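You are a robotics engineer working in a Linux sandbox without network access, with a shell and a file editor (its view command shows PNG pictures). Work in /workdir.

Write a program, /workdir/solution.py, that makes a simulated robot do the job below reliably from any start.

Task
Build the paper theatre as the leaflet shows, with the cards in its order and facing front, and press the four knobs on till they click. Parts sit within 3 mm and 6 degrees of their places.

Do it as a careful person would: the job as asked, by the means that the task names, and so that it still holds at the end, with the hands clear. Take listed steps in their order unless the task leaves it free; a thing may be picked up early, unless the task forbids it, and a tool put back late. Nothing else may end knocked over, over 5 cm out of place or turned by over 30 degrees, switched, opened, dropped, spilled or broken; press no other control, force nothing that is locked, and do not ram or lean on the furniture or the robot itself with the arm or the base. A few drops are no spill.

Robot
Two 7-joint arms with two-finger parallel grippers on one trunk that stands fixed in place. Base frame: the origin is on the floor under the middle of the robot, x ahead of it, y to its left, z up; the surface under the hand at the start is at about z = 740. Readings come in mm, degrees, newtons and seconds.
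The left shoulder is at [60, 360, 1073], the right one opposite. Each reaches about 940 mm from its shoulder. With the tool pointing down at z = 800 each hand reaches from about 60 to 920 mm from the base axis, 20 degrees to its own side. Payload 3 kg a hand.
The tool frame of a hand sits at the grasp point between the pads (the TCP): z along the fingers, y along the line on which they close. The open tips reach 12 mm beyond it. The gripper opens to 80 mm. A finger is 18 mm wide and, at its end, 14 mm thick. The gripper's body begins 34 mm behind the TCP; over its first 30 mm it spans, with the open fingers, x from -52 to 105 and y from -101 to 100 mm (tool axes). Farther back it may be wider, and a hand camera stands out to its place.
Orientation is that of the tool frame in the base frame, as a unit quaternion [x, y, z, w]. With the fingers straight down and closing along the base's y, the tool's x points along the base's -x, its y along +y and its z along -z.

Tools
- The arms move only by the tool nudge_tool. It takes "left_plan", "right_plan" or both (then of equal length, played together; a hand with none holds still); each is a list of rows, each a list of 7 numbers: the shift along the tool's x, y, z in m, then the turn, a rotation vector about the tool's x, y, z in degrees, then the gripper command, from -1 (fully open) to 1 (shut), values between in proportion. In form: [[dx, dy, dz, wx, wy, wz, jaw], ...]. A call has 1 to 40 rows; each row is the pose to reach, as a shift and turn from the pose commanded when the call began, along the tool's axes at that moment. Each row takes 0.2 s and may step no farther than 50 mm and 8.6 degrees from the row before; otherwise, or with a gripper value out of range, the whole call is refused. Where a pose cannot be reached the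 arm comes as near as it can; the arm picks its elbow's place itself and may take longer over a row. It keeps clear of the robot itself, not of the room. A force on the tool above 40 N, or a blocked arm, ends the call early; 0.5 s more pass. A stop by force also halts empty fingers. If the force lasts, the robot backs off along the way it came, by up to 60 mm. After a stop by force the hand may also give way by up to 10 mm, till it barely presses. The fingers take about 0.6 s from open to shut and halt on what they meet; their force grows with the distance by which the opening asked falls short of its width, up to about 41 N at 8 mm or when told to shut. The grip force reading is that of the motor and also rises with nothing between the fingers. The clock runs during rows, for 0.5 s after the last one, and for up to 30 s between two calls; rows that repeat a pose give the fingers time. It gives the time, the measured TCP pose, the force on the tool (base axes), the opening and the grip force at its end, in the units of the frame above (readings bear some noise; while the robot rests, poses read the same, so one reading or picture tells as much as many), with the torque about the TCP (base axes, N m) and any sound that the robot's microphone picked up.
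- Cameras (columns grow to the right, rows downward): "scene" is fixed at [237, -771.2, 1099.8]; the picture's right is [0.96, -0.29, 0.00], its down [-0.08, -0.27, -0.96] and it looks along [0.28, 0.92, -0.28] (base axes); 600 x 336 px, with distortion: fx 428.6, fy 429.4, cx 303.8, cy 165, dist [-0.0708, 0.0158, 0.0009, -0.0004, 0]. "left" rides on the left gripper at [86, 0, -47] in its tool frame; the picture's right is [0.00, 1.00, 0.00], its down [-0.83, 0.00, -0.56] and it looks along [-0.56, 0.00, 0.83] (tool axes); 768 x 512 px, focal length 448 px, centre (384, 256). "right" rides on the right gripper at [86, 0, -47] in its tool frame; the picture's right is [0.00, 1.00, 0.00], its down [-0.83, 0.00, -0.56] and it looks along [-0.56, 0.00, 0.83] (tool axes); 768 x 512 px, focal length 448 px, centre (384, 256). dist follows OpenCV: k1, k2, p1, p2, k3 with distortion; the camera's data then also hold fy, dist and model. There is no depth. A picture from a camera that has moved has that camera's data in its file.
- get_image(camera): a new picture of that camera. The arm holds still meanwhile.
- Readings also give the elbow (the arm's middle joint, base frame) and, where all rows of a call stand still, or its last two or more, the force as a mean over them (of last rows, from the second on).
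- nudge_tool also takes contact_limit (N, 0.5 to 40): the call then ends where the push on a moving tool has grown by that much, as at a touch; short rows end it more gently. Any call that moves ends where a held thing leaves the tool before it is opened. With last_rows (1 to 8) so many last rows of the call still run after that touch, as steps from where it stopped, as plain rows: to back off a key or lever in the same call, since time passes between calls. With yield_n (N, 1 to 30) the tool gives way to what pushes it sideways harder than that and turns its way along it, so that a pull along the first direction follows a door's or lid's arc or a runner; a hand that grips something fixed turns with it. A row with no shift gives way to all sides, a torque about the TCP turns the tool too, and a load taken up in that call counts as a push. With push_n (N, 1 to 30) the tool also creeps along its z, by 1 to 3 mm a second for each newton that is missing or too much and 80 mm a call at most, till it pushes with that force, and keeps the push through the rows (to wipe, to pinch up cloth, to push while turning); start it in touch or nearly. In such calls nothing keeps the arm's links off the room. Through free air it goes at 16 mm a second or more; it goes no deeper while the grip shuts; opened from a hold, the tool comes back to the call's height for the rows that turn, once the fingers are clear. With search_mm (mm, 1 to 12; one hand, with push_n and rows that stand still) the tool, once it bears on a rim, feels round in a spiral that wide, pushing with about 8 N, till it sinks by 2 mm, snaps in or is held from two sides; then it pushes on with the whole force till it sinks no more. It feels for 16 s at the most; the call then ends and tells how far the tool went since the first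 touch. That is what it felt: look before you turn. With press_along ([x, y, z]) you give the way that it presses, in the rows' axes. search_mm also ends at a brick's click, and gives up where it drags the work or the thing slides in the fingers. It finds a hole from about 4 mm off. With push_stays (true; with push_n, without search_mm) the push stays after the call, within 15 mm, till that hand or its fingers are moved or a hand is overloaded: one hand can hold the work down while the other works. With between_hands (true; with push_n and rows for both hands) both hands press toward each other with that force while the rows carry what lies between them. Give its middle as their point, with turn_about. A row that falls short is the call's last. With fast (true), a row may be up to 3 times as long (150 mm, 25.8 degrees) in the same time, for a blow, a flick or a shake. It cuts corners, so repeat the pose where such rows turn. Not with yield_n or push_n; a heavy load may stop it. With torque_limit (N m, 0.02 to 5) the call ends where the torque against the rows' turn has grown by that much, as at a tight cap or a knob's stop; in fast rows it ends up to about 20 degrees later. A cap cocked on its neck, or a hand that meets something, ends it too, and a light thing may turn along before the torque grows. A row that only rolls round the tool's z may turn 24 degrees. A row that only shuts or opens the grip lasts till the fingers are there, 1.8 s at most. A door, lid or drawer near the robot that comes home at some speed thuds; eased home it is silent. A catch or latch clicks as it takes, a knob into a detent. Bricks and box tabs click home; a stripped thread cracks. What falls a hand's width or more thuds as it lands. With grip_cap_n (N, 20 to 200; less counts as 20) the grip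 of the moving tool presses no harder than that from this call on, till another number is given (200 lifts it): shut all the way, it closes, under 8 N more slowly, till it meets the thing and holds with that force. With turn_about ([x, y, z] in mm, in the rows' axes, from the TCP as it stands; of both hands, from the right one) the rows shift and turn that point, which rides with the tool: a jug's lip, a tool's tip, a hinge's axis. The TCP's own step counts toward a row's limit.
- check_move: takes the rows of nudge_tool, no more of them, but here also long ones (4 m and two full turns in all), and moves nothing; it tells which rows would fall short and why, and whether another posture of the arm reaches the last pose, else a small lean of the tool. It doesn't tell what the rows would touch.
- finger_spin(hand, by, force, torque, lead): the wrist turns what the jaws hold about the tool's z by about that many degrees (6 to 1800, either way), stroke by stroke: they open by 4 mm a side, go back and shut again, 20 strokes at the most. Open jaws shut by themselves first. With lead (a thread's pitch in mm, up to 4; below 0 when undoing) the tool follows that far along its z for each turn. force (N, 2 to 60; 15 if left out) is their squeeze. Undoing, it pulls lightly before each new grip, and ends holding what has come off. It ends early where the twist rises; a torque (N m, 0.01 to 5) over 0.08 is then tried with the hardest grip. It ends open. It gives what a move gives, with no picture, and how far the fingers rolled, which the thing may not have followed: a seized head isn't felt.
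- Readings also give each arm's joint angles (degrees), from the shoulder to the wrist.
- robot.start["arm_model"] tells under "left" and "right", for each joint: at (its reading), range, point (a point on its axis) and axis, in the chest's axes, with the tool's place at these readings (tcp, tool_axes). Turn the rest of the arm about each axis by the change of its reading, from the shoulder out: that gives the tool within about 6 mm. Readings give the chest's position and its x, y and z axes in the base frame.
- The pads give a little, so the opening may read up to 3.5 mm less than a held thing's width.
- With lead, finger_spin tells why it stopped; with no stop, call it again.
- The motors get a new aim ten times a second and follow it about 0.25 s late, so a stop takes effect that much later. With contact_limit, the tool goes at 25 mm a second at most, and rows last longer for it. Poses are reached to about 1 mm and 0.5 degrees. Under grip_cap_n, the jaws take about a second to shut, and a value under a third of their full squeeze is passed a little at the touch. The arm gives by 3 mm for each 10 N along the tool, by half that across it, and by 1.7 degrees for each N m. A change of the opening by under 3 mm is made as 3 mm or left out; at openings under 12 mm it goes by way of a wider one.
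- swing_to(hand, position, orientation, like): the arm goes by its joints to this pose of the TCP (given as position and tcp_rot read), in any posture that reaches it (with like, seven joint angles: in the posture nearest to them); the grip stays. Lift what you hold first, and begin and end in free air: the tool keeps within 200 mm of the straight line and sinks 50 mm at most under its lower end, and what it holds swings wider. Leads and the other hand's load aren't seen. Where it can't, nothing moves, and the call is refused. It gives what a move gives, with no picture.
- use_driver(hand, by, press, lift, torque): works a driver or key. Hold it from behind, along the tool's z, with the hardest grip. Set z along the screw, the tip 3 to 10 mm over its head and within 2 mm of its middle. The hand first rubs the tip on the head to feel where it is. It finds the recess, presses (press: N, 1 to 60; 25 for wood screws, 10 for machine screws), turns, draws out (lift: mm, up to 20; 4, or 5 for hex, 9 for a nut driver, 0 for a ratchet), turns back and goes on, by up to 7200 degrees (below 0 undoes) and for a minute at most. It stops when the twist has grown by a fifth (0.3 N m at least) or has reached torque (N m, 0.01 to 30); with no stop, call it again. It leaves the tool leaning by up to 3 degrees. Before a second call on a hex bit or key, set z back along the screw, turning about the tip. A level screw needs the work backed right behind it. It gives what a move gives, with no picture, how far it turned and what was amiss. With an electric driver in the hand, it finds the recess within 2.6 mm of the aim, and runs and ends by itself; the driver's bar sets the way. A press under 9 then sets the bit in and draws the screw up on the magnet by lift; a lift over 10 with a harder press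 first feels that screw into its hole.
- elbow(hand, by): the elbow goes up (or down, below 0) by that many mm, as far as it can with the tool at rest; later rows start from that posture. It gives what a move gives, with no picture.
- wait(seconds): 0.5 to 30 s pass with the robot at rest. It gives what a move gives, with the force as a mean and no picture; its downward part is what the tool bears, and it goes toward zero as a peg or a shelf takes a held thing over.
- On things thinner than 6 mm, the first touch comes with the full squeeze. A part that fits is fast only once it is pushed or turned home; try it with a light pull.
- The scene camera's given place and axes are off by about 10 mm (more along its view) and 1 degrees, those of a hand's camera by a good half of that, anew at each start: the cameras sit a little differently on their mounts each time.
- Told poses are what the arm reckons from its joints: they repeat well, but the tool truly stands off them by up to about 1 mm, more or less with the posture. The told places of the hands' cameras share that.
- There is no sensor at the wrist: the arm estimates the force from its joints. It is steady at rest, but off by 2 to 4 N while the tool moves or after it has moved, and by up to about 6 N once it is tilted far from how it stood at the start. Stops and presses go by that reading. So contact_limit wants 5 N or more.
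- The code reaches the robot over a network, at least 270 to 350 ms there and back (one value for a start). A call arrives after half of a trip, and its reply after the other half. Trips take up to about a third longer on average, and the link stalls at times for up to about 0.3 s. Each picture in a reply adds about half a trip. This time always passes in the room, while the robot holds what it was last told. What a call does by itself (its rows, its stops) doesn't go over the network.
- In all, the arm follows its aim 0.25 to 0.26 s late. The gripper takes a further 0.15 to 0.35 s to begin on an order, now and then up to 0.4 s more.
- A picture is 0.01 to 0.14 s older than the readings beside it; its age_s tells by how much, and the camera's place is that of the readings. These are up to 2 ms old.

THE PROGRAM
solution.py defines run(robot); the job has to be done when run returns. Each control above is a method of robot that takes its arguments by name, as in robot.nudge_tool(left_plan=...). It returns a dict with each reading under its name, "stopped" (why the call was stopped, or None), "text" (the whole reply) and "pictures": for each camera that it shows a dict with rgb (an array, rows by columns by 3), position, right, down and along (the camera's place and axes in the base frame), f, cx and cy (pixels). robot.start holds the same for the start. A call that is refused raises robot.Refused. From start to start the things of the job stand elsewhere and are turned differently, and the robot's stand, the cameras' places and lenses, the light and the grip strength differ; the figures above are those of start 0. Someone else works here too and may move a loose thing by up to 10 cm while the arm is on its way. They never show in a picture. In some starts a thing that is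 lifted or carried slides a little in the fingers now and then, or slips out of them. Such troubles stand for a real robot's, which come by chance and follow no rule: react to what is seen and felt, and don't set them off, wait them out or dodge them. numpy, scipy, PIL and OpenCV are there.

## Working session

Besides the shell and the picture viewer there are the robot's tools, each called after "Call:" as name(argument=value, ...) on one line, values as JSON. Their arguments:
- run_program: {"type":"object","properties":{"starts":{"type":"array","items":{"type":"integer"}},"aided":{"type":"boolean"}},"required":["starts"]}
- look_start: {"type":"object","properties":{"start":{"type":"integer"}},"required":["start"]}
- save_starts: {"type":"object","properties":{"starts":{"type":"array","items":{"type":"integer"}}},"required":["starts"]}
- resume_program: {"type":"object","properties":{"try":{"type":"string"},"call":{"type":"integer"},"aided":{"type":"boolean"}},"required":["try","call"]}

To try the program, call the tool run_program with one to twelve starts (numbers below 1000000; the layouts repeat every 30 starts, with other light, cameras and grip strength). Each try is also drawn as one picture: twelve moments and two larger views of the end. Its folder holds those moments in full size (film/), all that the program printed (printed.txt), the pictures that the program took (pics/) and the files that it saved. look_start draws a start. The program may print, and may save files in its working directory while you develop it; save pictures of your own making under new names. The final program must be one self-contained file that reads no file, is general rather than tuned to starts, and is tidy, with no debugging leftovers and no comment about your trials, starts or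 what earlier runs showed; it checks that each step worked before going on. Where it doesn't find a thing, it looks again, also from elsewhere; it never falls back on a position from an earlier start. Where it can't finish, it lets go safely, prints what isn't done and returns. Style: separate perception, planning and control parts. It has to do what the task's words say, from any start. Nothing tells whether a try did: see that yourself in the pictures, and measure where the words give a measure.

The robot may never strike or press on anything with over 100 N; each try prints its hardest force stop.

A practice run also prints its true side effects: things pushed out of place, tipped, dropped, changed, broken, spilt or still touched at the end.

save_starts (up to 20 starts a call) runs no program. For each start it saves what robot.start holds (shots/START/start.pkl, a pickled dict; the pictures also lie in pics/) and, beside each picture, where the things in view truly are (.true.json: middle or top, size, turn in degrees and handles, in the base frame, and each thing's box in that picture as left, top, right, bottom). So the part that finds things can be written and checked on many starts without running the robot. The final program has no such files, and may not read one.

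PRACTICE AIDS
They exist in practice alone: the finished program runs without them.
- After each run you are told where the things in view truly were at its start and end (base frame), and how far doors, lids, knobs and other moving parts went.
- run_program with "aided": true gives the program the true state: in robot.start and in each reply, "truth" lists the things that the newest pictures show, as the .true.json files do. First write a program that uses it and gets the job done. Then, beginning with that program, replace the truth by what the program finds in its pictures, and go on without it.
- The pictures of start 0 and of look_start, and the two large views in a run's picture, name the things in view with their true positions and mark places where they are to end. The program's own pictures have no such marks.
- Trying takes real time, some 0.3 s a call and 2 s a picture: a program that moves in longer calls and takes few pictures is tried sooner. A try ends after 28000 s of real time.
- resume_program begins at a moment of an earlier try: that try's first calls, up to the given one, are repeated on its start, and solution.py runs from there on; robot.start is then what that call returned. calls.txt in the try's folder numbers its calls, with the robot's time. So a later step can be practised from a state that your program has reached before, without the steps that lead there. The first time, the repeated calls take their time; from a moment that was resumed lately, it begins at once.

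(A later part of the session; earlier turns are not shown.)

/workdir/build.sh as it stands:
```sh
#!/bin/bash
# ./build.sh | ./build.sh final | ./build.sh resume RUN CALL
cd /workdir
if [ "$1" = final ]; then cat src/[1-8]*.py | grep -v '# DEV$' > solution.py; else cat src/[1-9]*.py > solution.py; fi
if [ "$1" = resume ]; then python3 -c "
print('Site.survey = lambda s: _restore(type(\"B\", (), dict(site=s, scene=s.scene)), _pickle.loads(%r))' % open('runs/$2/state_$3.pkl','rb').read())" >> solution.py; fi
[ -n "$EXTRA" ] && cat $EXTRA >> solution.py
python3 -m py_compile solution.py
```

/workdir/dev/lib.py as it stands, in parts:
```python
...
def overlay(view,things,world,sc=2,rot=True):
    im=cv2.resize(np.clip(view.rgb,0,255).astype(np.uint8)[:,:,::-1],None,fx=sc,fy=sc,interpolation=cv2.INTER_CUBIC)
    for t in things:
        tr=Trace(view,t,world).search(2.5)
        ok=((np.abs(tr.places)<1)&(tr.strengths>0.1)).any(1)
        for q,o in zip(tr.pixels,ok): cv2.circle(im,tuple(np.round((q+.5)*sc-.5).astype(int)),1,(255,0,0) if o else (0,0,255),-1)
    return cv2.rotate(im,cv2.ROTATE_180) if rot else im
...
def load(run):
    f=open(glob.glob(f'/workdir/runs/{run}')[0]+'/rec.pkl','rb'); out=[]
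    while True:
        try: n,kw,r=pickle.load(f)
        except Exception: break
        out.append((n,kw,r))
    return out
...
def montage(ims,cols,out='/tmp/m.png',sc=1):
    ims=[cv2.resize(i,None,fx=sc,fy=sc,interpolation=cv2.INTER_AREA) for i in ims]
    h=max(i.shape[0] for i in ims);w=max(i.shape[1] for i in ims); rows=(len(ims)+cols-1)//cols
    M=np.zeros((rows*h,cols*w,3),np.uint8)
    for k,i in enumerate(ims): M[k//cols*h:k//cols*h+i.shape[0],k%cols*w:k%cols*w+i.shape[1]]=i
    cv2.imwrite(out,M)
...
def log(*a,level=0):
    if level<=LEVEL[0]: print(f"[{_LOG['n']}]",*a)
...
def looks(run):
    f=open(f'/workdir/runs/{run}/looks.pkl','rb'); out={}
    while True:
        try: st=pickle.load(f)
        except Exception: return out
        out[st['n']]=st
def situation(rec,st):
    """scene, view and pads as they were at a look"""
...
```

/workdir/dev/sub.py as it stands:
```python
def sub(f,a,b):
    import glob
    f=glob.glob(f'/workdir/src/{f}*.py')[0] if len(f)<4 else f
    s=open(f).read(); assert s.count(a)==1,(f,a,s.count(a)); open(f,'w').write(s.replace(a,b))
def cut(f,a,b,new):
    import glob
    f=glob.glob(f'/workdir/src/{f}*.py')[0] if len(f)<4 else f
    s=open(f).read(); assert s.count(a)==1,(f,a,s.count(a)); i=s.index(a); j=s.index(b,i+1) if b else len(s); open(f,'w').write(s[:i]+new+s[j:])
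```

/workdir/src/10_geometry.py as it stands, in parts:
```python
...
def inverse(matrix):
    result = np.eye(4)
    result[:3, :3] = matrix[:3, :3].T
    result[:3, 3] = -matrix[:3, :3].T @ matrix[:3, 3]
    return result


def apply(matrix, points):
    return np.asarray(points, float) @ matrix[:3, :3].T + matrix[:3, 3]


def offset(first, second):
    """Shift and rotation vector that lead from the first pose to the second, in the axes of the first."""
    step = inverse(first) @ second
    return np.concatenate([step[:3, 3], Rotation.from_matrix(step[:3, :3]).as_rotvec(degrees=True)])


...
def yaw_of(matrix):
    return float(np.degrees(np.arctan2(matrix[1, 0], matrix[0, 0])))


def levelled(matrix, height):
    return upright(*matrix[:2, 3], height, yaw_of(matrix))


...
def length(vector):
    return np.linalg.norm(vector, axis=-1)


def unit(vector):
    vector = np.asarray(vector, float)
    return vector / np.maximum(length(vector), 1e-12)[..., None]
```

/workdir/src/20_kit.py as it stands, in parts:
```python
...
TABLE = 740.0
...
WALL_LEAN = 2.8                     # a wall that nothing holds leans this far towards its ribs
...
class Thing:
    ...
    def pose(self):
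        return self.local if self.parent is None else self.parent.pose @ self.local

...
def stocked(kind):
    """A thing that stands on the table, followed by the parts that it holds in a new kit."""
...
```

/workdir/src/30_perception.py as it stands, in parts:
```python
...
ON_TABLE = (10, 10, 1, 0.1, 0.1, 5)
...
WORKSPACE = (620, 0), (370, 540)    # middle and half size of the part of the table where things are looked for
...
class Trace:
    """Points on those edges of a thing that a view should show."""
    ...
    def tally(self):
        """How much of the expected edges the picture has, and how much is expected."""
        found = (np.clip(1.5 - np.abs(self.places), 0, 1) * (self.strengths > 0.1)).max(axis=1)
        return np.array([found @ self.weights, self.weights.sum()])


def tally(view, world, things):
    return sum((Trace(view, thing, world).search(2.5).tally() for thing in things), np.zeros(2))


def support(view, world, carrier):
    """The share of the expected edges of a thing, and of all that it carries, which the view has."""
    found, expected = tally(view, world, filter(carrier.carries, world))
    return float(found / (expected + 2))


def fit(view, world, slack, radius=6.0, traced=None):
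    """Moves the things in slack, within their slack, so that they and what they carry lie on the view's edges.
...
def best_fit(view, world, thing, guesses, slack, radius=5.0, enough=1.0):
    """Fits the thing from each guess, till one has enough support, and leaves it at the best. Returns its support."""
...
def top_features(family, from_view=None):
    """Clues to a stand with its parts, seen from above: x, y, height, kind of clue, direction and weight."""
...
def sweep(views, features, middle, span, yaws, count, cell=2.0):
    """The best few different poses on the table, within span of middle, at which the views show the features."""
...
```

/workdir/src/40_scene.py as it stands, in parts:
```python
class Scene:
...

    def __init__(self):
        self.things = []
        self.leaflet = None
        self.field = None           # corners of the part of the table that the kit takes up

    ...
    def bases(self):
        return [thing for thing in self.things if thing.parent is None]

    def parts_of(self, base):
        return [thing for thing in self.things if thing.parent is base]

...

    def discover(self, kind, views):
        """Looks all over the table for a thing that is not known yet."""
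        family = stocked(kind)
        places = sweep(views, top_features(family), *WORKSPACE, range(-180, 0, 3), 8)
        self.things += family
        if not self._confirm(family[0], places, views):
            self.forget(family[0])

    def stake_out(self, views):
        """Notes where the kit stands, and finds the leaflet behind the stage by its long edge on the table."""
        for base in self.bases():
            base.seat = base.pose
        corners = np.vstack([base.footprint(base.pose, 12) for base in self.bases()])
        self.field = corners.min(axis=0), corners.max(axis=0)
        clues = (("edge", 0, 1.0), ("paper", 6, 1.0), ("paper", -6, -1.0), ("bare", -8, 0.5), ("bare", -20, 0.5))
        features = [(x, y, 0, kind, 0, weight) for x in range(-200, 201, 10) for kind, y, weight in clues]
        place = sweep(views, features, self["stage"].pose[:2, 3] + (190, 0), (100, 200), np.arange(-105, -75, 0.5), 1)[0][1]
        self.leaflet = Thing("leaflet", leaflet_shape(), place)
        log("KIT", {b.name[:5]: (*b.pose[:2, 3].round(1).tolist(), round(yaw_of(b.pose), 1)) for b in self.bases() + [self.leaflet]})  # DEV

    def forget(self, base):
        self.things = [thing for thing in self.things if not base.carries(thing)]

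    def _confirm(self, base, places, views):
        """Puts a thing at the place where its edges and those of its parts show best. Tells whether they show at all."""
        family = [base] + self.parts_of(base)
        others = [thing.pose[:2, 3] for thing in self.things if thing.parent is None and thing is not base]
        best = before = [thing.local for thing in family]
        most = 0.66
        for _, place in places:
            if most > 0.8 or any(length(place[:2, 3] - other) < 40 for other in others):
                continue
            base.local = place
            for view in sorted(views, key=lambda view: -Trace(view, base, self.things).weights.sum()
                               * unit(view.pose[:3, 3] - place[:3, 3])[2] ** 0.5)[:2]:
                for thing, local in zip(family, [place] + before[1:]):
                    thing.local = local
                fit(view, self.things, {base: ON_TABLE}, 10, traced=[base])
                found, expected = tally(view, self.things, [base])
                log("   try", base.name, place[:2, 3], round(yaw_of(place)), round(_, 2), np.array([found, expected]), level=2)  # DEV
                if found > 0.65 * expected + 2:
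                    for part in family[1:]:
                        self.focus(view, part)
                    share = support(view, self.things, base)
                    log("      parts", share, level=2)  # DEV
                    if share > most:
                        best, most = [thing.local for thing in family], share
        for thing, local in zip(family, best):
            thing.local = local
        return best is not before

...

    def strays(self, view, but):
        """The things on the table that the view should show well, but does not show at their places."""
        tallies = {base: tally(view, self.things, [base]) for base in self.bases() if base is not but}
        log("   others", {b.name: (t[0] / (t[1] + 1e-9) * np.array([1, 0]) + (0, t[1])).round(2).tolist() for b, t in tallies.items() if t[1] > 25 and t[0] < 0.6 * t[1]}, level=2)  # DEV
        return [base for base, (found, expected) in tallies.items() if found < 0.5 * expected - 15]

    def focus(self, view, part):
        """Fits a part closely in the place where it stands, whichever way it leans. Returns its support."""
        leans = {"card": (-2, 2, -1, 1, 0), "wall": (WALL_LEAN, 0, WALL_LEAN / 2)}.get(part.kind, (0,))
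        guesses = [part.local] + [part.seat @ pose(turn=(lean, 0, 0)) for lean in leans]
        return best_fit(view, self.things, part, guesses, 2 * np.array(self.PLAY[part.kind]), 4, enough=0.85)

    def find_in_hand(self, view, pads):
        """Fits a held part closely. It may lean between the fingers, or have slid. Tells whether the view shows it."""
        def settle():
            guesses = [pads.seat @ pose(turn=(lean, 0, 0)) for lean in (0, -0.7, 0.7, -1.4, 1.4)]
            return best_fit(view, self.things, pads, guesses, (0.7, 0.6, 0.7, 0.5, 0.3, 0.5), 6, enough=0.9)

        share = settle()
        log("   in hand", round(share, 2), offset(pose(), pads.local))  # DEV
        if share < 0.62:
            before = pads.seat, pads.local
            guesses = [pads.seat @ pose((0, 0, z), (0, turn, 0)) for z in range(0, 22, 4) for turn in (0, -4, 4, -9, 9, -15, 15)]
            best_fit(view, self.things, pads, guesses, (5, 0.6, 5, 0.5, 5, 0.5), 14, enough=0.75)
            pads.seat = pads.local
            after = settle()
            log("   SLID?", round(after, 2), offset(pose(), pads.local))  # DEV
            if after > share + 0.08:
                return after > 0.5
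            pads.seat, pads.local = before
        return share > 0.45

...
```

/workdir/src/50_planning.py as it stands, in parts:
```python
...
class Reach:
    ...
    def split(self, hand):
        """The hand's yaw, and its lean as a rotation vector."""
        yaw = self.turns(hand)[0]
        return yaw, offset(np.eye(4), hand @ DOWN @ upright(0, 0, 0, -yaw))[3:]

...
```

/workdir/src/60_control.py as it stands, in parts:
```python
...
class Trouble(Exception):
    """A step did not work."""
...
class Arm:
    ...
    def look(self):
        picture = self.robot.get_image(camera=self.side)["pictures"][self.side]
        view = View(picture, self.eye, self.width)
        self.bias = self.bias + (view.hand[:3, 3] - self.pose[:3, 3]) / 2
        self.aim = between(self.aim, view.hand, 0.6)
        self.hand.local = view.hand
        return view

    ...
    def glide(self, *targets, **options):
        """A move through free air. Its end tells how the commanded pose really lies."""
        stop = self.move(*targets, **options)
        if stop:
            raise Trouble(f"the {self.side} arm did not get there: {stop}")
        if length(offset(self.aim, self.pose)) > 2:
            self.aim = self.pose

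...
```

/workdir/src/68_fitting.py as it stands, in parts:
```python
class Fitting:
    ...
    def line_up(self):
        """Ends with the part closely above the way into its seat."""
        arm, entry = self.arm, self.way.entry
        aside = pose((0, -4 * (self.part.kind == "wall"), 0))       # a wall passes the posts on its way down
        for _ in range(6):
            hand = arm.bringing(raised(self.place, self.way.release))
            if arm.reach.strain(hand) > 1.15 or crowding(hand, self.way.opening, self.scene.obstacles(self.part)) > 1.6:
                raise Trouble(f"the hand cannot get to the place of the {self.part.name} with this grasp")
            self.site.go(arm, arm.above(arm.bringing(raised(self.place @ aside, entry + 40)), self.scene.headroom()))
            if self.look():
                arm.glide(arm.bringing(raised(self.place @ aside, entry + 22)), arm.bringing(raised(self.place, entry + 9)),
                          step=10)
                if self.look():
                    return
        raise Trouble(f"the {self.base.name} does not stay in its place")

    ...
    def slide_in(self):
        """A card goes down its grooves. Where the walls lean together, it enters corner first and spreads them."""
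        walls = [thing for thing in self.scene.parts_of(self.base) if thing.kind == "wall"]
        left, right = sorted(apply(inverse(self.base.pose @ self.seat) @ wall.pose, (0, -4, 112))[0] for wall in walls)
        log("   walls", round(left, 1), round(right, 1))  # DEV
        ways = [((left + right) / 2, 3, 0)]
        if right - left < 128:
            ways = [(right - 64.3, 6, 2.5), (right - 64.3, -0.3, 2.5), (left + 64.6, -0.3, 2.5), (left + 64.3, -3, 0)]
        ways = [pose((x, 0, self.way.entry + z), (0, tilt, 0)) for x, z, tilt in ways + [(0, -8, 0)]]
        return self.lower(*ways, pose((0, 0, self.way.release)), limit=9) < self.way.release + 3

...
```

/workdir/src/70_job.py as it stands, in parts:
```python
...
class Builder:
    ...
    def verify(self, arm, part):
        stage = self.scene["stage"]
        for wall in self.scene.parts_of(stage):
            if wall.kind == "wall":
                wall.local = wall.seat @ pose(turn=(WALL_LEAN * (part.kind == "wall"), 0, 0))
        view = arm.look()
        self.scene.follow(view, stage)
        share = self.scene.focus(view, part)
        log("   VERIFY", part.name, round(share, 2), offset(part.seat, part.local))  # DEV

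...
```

```bash
cd /workdir/dev; python3 - <<'E'
from sub import *
cut('40','    def _confirm(self','    def strays(','''    def _agreement(self, view, base):
        """The share of the expected edges of a thing and its parts that the view has. Those of the thing count more."""
        found, expected = 3 * tally(view, self.things, [base]) + tally(view, self.things, self.parts_of(base))
        return found / (expected + 6)

    def _align(self, view, base):
        """Fits a thing from near its place: first by what is firm about it, then by the parts that may lean."""
        family = [base] + self.parts_of(base)
        firm = [thing for thing in family if thing.kind not in self.LEANS]
        fit(view, self.things, {base: ON_TABLE}, 10, traced=firm)
        found, expected = tally(view, self.things, firm)
        if found < 0.55 * expected - 2:
            return 0.0
        for part in family[1:]:
            self.focus(view, part)
        fit(view, self.things, {base: ON_TABLE}, 4)
        return self._agreement(view, base)

    def _settle(self, base, trials, least=0.62):
        """Aligns a thing from one place after another, and keeps the best result. Tells whether any is good enough."""
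        family = [base] + self.parts_of(base)
        best = before = [thing.local for thing in family]
        for view, place in trials:
            if all(length(place[:2, 3] - other.pose[:2, 3]) > 40 for other in self.bases() if other is not base):
                for thing, local in zip(family, [place] + before[1:]):
                    thing.local = local
                share = self._align(view, base)
                log("   try", base.name, place[:2, 3], round(yaw_of(place)), round(share, 2), level=2)  # DEV
                if share > least:
                    best, least = [thing.local for thing in family], share
                if least > self.SURE:
                    break
        for thing, local in zip(family, best):
            thing.local = local
        return best is not before

    def follow(self, view, base):
        """Brings a thing on the table up to date with a view. Tells whether the view shows it."""
        def trials():
            yield view, known
            features = top_features([base] + self.parts_of(base), view)
            for _, place in sweep([view], features, known[:2, 3], (130, 130), yaw_of(known) + np.arange(-36, 37, 2), 6):
                yield view, place

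        known = base.local = levelled(base.local, TABLE)
        fit(view, self.things, {base: ON_TABLE}, 8)
        share = self._agreement(view, base)
        log("   follow", base.name, round(share, 2), offset(known, base.local), level=1)  # DEV
        if share > self.SURE or self._settle(base, trials(), max(0.62, share + 0.02)) or share > 0.62:
            log("      then", round(self._agreement(view, base), 2), offset(known, base.local), level=1 + (share > self.SURE))  # DEV
            return True
        base.local = known
        return False

''')
cut('40','    def discover(self','    def stake_out(','''    def discover(self, kind, views):
        """Looks all over the table for a thing that is not known yet."""
        def trials():
            for _, place in sweep(views, top_features(family), *WORKSPACE, range(-180, 0, 3), 8):
                family[0].local = place
                worth = [Trace(view, family[0], self.things).weights.sum() * unit(view.pose[:3, 3] - place[:3, 3])[2] ** 0.5
                         for view in views]
                yield from [(views[index], place) for index in np.argsort(worth)[:-3:-1]]

        family = stocked(kind)
        self.things += family
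        if not self._settle(family[0], trials(), 0.66):
            self.forget(family[0])

''')
cut('40','    def focus(self','    def find_in_hand(','''    def focus(self, view, part):
        """Fits a part closely in the place where it stands, whichever way it leans. Returns its support."""
        if Trace(view, part, self.things).weights.sum() < 5:
            return 0.0
        guesses = [part.local] + [part.seat @ pose(turn=(lean, 0, 0)) for lean in self.LEANS.get(part.kind, (0,))]
        return best_fit(view, self.things, part, guesses, 2 * np.array(self.PLAY[part.kind]), 4, enough=0.85)

''')
sub('40','''
    def __init__(self):
        self.things = []''','''    LEANS = {"card": (-2, 2, 0, -1, 1), "wall": (WALL_LEAN, 0, WALL_LEAN / 2)}
    SURE = 0.78                     # a thing is surely at a place where this share of its edges shows

    def __init__(self):
        self.things = []''')
sub('40','''            guesses = [pads.seat @ pose(turn=(lean, 0, 0)) for lean in (0, -0.7, 0.7, -1.4, 1.4)]
            return best_fit(view, self.things, pads, guesses, (0.7, 0.6, 0.7, 0.5, 0.3, 0.5), 6, enough=0.9)
''','''            leans = (0, -0.7, 0.7, -1.4, 1.4) if self.parts_of(pads)[0].kind in self.LEANS else (0,)
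            guesses = [pads.seat @ pose(turn=(lean, 0, 0)) for lean in leans]
            return best_fit(view, self.things, pads, guesses, (0.7, 0.35, 0.7, 0.4, 0.3, 0.04), 6, enough=0.9)
''')
sub('40','(5, 0.6, 5, 0.5, 5, 0.5), 14','(5, 0.35, 5, 0.4, 5, 0.04), 14')
E
cat > t31.py <<'E'
from lib import *
for run in sys.argv[1:]:
    rec=load(run); L=looks(run); Q={}; T=0
    for n,st in L.items():
        if n>260 and '122' in run: break
        sc,v,pads=situation(rec,st); b=min(sc.bases(),key=lambda b:length(apply(b.pose,b.shape.patches)[:,:2]-v.hand[:2,3]).min())
        k=b.pose; t0=time.time(); ok=sc.follow(v,b); dt=time.time()-t0; T+=dt; q=sc._agreement(v,b); Q.setdefault(b.name,[]).append(q)
        if not ok or q<0.76 or length(offset(k,b.pose))>3: print(run[-3:],n,b.name,len(sc.parts_of(b)),[p.name for p in sc.parts_of(pads)],ok,round(q,2),tally(v,sc.things,[b]),offset(k,b.pose),round(dt,1))
    print(run,round(T),{k:np.percentile(q,[0,10,50]).round(2).tolist() for k,q in Q.items()})
E
(python3 t31.py 015_start101 015_start107 >/tmp/a.txt & python3 t31.py 015_start120 015_start122 >/tmp/b.txt; wait); cat /tmp/a.txt /tmp/b.txt
```

```text
101 87 figure stand 1 [] True 0.84 [47.53 55.09] [ 0.92 -0.18  2.89  0.06  0.04  0.12] 0.0
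101 89 figure stand 1 [] True 0.81 [27.25 34.02] [-2.59 -0.04 -2.67  0.15 -0.07 -0.13] 0.1
015_start101 16 {'card rack': [0.8, 0.83, 0.91], 'figure stand': [0.77, 0.79, 0.81], 'stage': [0.79, 0.81, 0.89], 'wall stand': [0.82, 0.83, 0.85], 'roof': [0.93, 0.94, 0.94], 'knob strip': [0.82, 0.83, 0.86]}
107 24 card rack 7 [] True 0.87 [12.78 15.33] [ 2.12 -2.66 -0.8  -0.09  0.01  0.12] 0.1
107 26 figure stand 3 [] True 0.83 [28.53 28.58] [ 2.18 -2.51 -0.16 -0.02 -0.03  0.05] 0.0
107 44 stage 1 [] True 0.98 [176.1  176.95] [ 3.04  0.98  0.07  0.05 -0.24 -0.09] 0.0
107 52 stage 1 [] True 0.98 [160.24 160.58] [ 6.55  9.57  0.4  -0.01  0.    6.07] 0.3
107 105 stage 3 ['wall'] True 0.98 [120.41 120.41] [-3.49 -1.67 -0.23 -0.08  0.21 -0.04] 0.0
107 122 stage 4 ['wall'] True 0.63 [18.24 34.79] [-0.14  1.05 -0.14  0.02 -0.09 -0.8 ] 0.6
107 124 roof 0 ['wall'] True 0.95 [95.06 98.53] [ 2.2  -3.07  0.6  -0.13  0.02  0.05] 0.0
107 130 stage 4 ['wall'] True 0.68 [22.73 36.2 ] [ 0.3   0.54 -0.54  0.06  0.02 -0.29] 0.6
107 133 stage 4 ['wall'] True 0.69 [24.25 37.81] [ 0.26 -1.63  1.1   0.13 -0.14 -0.03] 0.6
107 135 roof 0 ['wall'] True 0.95 [92.39 95.65] [ 2.05 -2.9   0.52 -0.12  0.02  0.07] 0.0
107 136 roof 0 ['wall'] True 0.95 [92.39 95.65] [ 2.11 -2.92  0.54 -0.13  0.02  0.07] 0.0
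107 148 card rack 7 [] True 0.84 [11.16 16.97] [-2.55  2.87  0.39  0.25 -0.03  0.07] 0.1
107 155 stage 5 ['sky'] True 0.93 [44.33 44.33] [ 2.91  2.7  -0.33 -0.04 -0.33 -0.36] 0.1
107 254 roof 0 [] True 0.96 [136.44 140.8 ] [ 1.96 -2.5   0.26 -0.14  0.01 -0.  ] 0.0
107 270 knob strip 4 [] True 0.89 [28.68 31.51] [-0.18  3.44 -0.73 -0.01 -0.03  0.02] 0.0
107 277 stage 13 ['knob'] True 0.84 [2.79 4.  ] [ 3.33  1.26 -0.11  0.13 -0.17 -0.07] 0.5
107 279 stage 13 ['knob'] True 0.9 [22.62 27.18] [ 3.08  1.65  0.19  0.09 -0.19 -0.04] 0.2
107 291 knob strip 3 [] True 0.89 [25.88 27.93] [ 0.6  -3.13  0.42  0.03 -0.06 -0.43] 0.0
107 298 stage 14 ['knob'] True 0.78 [3.86 4.  ] [-3.04 -0.83 -0.62 -0.02  0.21  0.02] 0.2
107 342 stage 16 ['knob'] True 0.89 [3.98 4.  ] [-3.2   0.37 -0.33  0.05  0.18  0.36] 0.6
107 344 stage 16 ['knob'] True 0.93 [27.34 29.99] [-4.06  0.32  0.13 -0.11  0.24  0.13] 0.2
015_start107 18 {'card rack': [0.82, 0.85, 0.91], 'figure stand': [0.83, 0.86, 0.93], 'stage': [0.63, 0.79, 0.87], 'wall stand': [0.85, 0.85, 0.87], 'roof': [0.93, 0.94, 0.95], 'knob strip': [0.85, 0.88, 0.9]}
015_start120 10 {'card rack': [0.86, 0.87, 0.95], 'figure stand': [0.79, 0.81, 0.92], 'stage': [0.78, 0.79, 0.85], 'wall stand': [0.81, 0.82, 0.84], 'roof': [0.95, 0.95, 0.96], 'knob strip': [0.88, 0.9, 0.92]}
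122 27 card rack 7 [] True 0.79 [ 9.74 15.11] [-0.23  2.95 -0.45  0.11  0.16  0.14] 0.1
122 130 card rack 7 [] True 0.73 [17.44 18.15] [ 2.77  2.89 -0.08 -0.02 -0.03 -0.15] 2.5
122 132 card rack 7 [] True 0.73 [16.19 17.12] [ 0.54  0.17 -0.04  0.01  0.01 -0.01] 2.3
122 134 card rack 7 [] True 0.7 [17.03 17.78] [-0.12 -0.18 -0.11  0.   -0.03  0.05] 2.3
122 183 card rack 6 ['sky'] True 0.71 [19.97 24.41] [ 2.72  0.56 -1.45 -0.08  0.02 -0.06] 1.5
122 185 card rack 6 ['sky'] True 0.76 [21.77 33.59] [-1.81 -0.72  0.41  0.06  0.05 -0.15] 0.9
122 188 card rack 6 ['sky'] True 0.64 [19.11 35.59] [-0.2  -0.17 -0.18  0.06  0.04 -0.03] 1.1
122 196 card rack 6 ['sky'] True 0.75 [21.25 29.11] [-2.96  0.76  2.22 -0.19  0.1  -0.36] 1.1
122 198 card rack 6 ['sky'] True 0.69 [23.98 33.07] [ 2.77  0.01 -1.35 -0.15 -0.01  0.26] 1.1
122 201 card rack 6 ['sky'] True 0.64 [23.13 35.  ] [ 0.14  0.4   0.2   0.06 -0.07  0.03] 1.4
122 204 card rack 6 ['sky'] True 0.68 [19.57 34.59] [-2.2  -0.71  0.64 -0.02  0.03 -0.26] 1.0
122 212 card rack 6 ['sky'] True 0.68 [19.13 34.43] [-1.9  -0.05  1.22  0.14  0.   -0.05] 0.9
122 218 card rack 6 ['sky'] True 0.74 [30.56 40.37] [-1.74  0.08  0.76  0.09 -0.09 -0.16] 0.7
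122 236 card rack 7 [] True 0.73 [12.52 17.12] [ 2.34 -2.04 -0.74 -0.13 -0.05 -0.18] 1.4
122 240 card rack 7 [] True 0.73 [12.29 16.95] [ 0.88 -1.88  0.53 -0.03 -0.1   0.09] 1.8
122 244 card rack 7 [] True 0.74 [12.77 16.95] [ 0.99 -1.39  0.63 -0.05 -0.14  0.1 ] 2.1
122 248 card rack 7 [] True 0.75 [16.13 16.56] [ 0.64  0.66  0.64 -0.15  0.02  0.02] 1.1
122 252 card rack 7 [] True 0.75 [16.56 16.56] [ 0.51  0.7   0.75 -0.14  0.03  0.06] 1.6
122 256 card rack 7 [] True 0.67 [11.89 16.95] [ 0.78 -2.05  0.88 -0.01 -0.09  0.1 ] 1.6
122 260 card rack 7 [] True 0.74 [16.55 16.56] [ 0.51  0.68  0.77 -0.16  0.03  0.03] 2.0
015_start122 40 {'card rack': [0.64, 0.68, 0.79], 'figure stand': [0.78, 0.8, 0.84], 'stage': [0.78, 0.85, 0.9], 'wall stand': [0.8, 0.81, 0.86]}
```

```bash
cd /workdir/dev; cat > ov.py <<'E'
from lib import *
# ov.py run cols scale n[:base] ... : overlay after following
rec=load(sys.argv[1]); L=looks(sys.argv[1]); ims=[]
for a in sys.argv[4:]:
    n,*name=a.split(':'); sc,v,pads=situation(rec,L[int(n)])
    b=sc[name[0].replace('_',' ')] if name and name[0] else min(sc.bases(),key=lambda b:length(apply(b.pose,b.shape.patches)[:,:2]-v.hand[:2,3]).min())
    if name!=['']:
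        sc.follow(v,b)
        if sc.parts_of(pads): sc.find_in_hand(v,pads)
        print(n,[(p.name,offset(p.seat,p.local)[[0,1,3]].round(1).tolist()) for p in sc.parts_of(b)])
    im=overlay(v,sc.things,sc.things).copy(); cv2.putText(im,n,(5,45),0,1.5,(0,0,255),3); ims.append(im)
montage(ims,int(sys.argv[2]),sc=float(sys.argv[3])/2)
E
python3 ov.py 015_start122 2 1.2 130 134
```

```text
130 [('hill', [-1.0, 0.4, -2.0]), ('cloud', [0.2, -0.0, -2.6]), ('curtain', [-0.7, -0.3, -2.4]), ('lake', [-0.3, 0.0, -0.0]), ('mountain', [-0.2, 0.1, 0.4]), ('meadow', [-0.2, 0.1, 0.0]), ('sky', [0.1, 0.1, 0.0])]
134 [('hill', [-1.0, 0.4, -2.0]), ('cloud', [0.2, -0.0, -2.6]), ('curtain', [-0.4, -0.0, -3.7]), ('lake', [-0.5, 0.0, -0.4]), ('mountain', [-0.0, 0.2, 3.7]), ('meadow', [-0.9, -0.1, 2.2]), ('sky', [0.1, -0.4, 1.8])]
```

View /tmp/m.png

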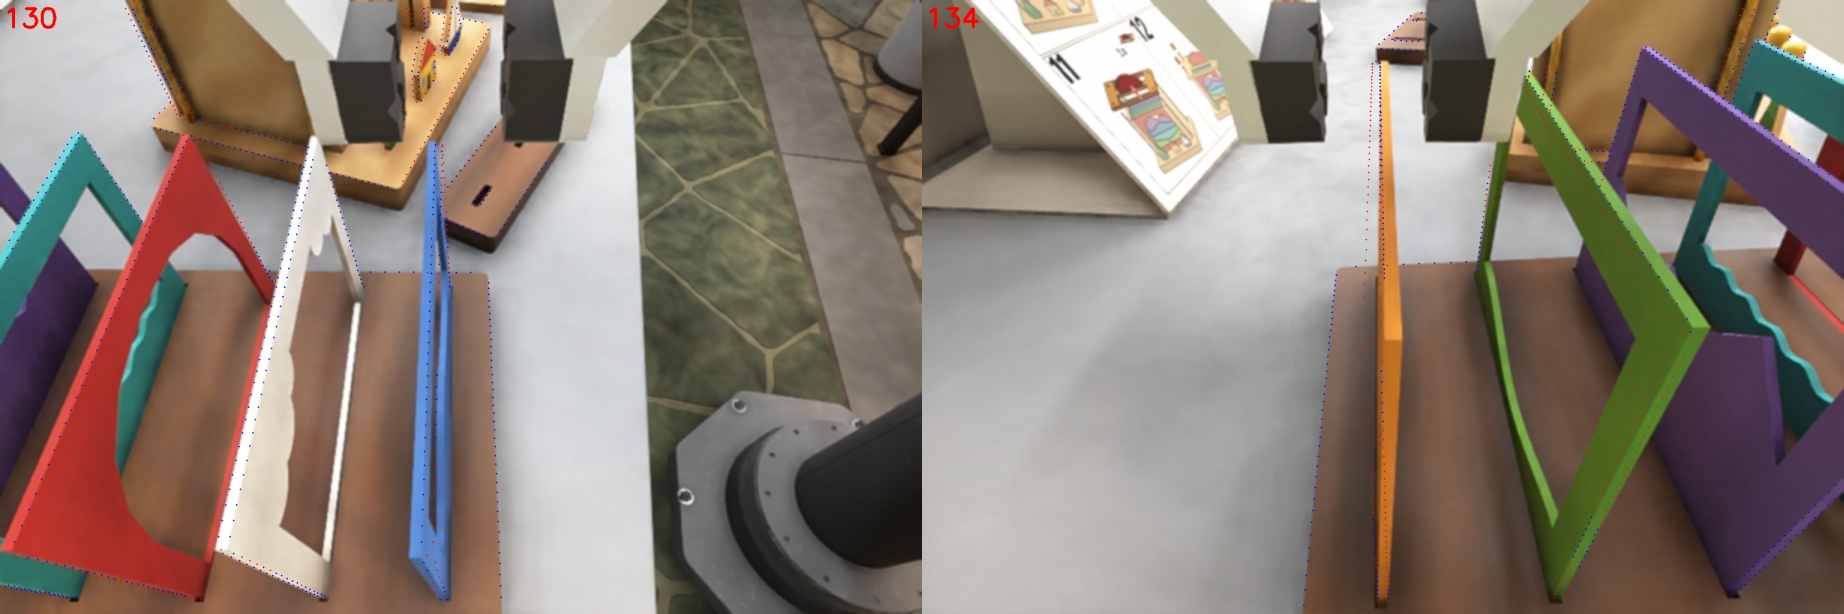

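```bash
cd /workdir/dev; python3 - <<'E'
from sub import *
sub('40','"card": (-2, 2, 0, -1, 1)','"card": (-2, 2, 0, -3.6, 3.6, -1, 1)')
sub('40','''    def find_in_hand(''','''    def walls(self):
        return [part for part in self.parts_of(self["stage"]) if part.kind == "wall"]

    def gauge_walls(self, view):
        """Finds how the walls on the stage lean."""
        shares = [self.focus(view, wall) for wall in self.walls()]
        log("   walls", np.array(shares), [offset(w.seat, w.local)[3].round(1) for w in self.walls()])  # DEV
        fit(view, self.things, {self["stage"]: ON_TABLE}, 4)

    def find_in_hand(''')
sub('68','''            if self.look():
                arm.glide(''','''            view = self.look()
            if view:
                if self.enter == self.slide_in:
                    self.scene.gauge_walls(view)
                arm.glide(''')
sub('68','''        walls = [thing for thing in self.scene.parts_of(self.base) if thing.kind == "wall"]
        left, right = sorted(apply(inverse(self.base.pose @ self.seat) @ wall.pose, (0, -4, 112))[0] for wall in walls)
        log("   walls", round(left, 1), round(right, 1))  # DEV
''','''        left, right = sorted(apply(wall.local, (0, -4, 112))[0] for wall in self.scene.walls())
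''')
sub('70','''        for wall in self.scene.parts_of(stage):
            if wall.kind == "wall":
                wall.local = wall.seat @ pose(turn=(WALL_LEAN * (part.kind == "wall"), 0, 0))
''','''        for wall in self.scene.walls() if part.kind == "card" else ():
            wall.local = wall.seat
''')
sub('70','''                    raise

''','''                    raise
        raise Trouble("the work does not get on")

''')
E
cd ..; ./build.sh
```

```text
(no output)
```

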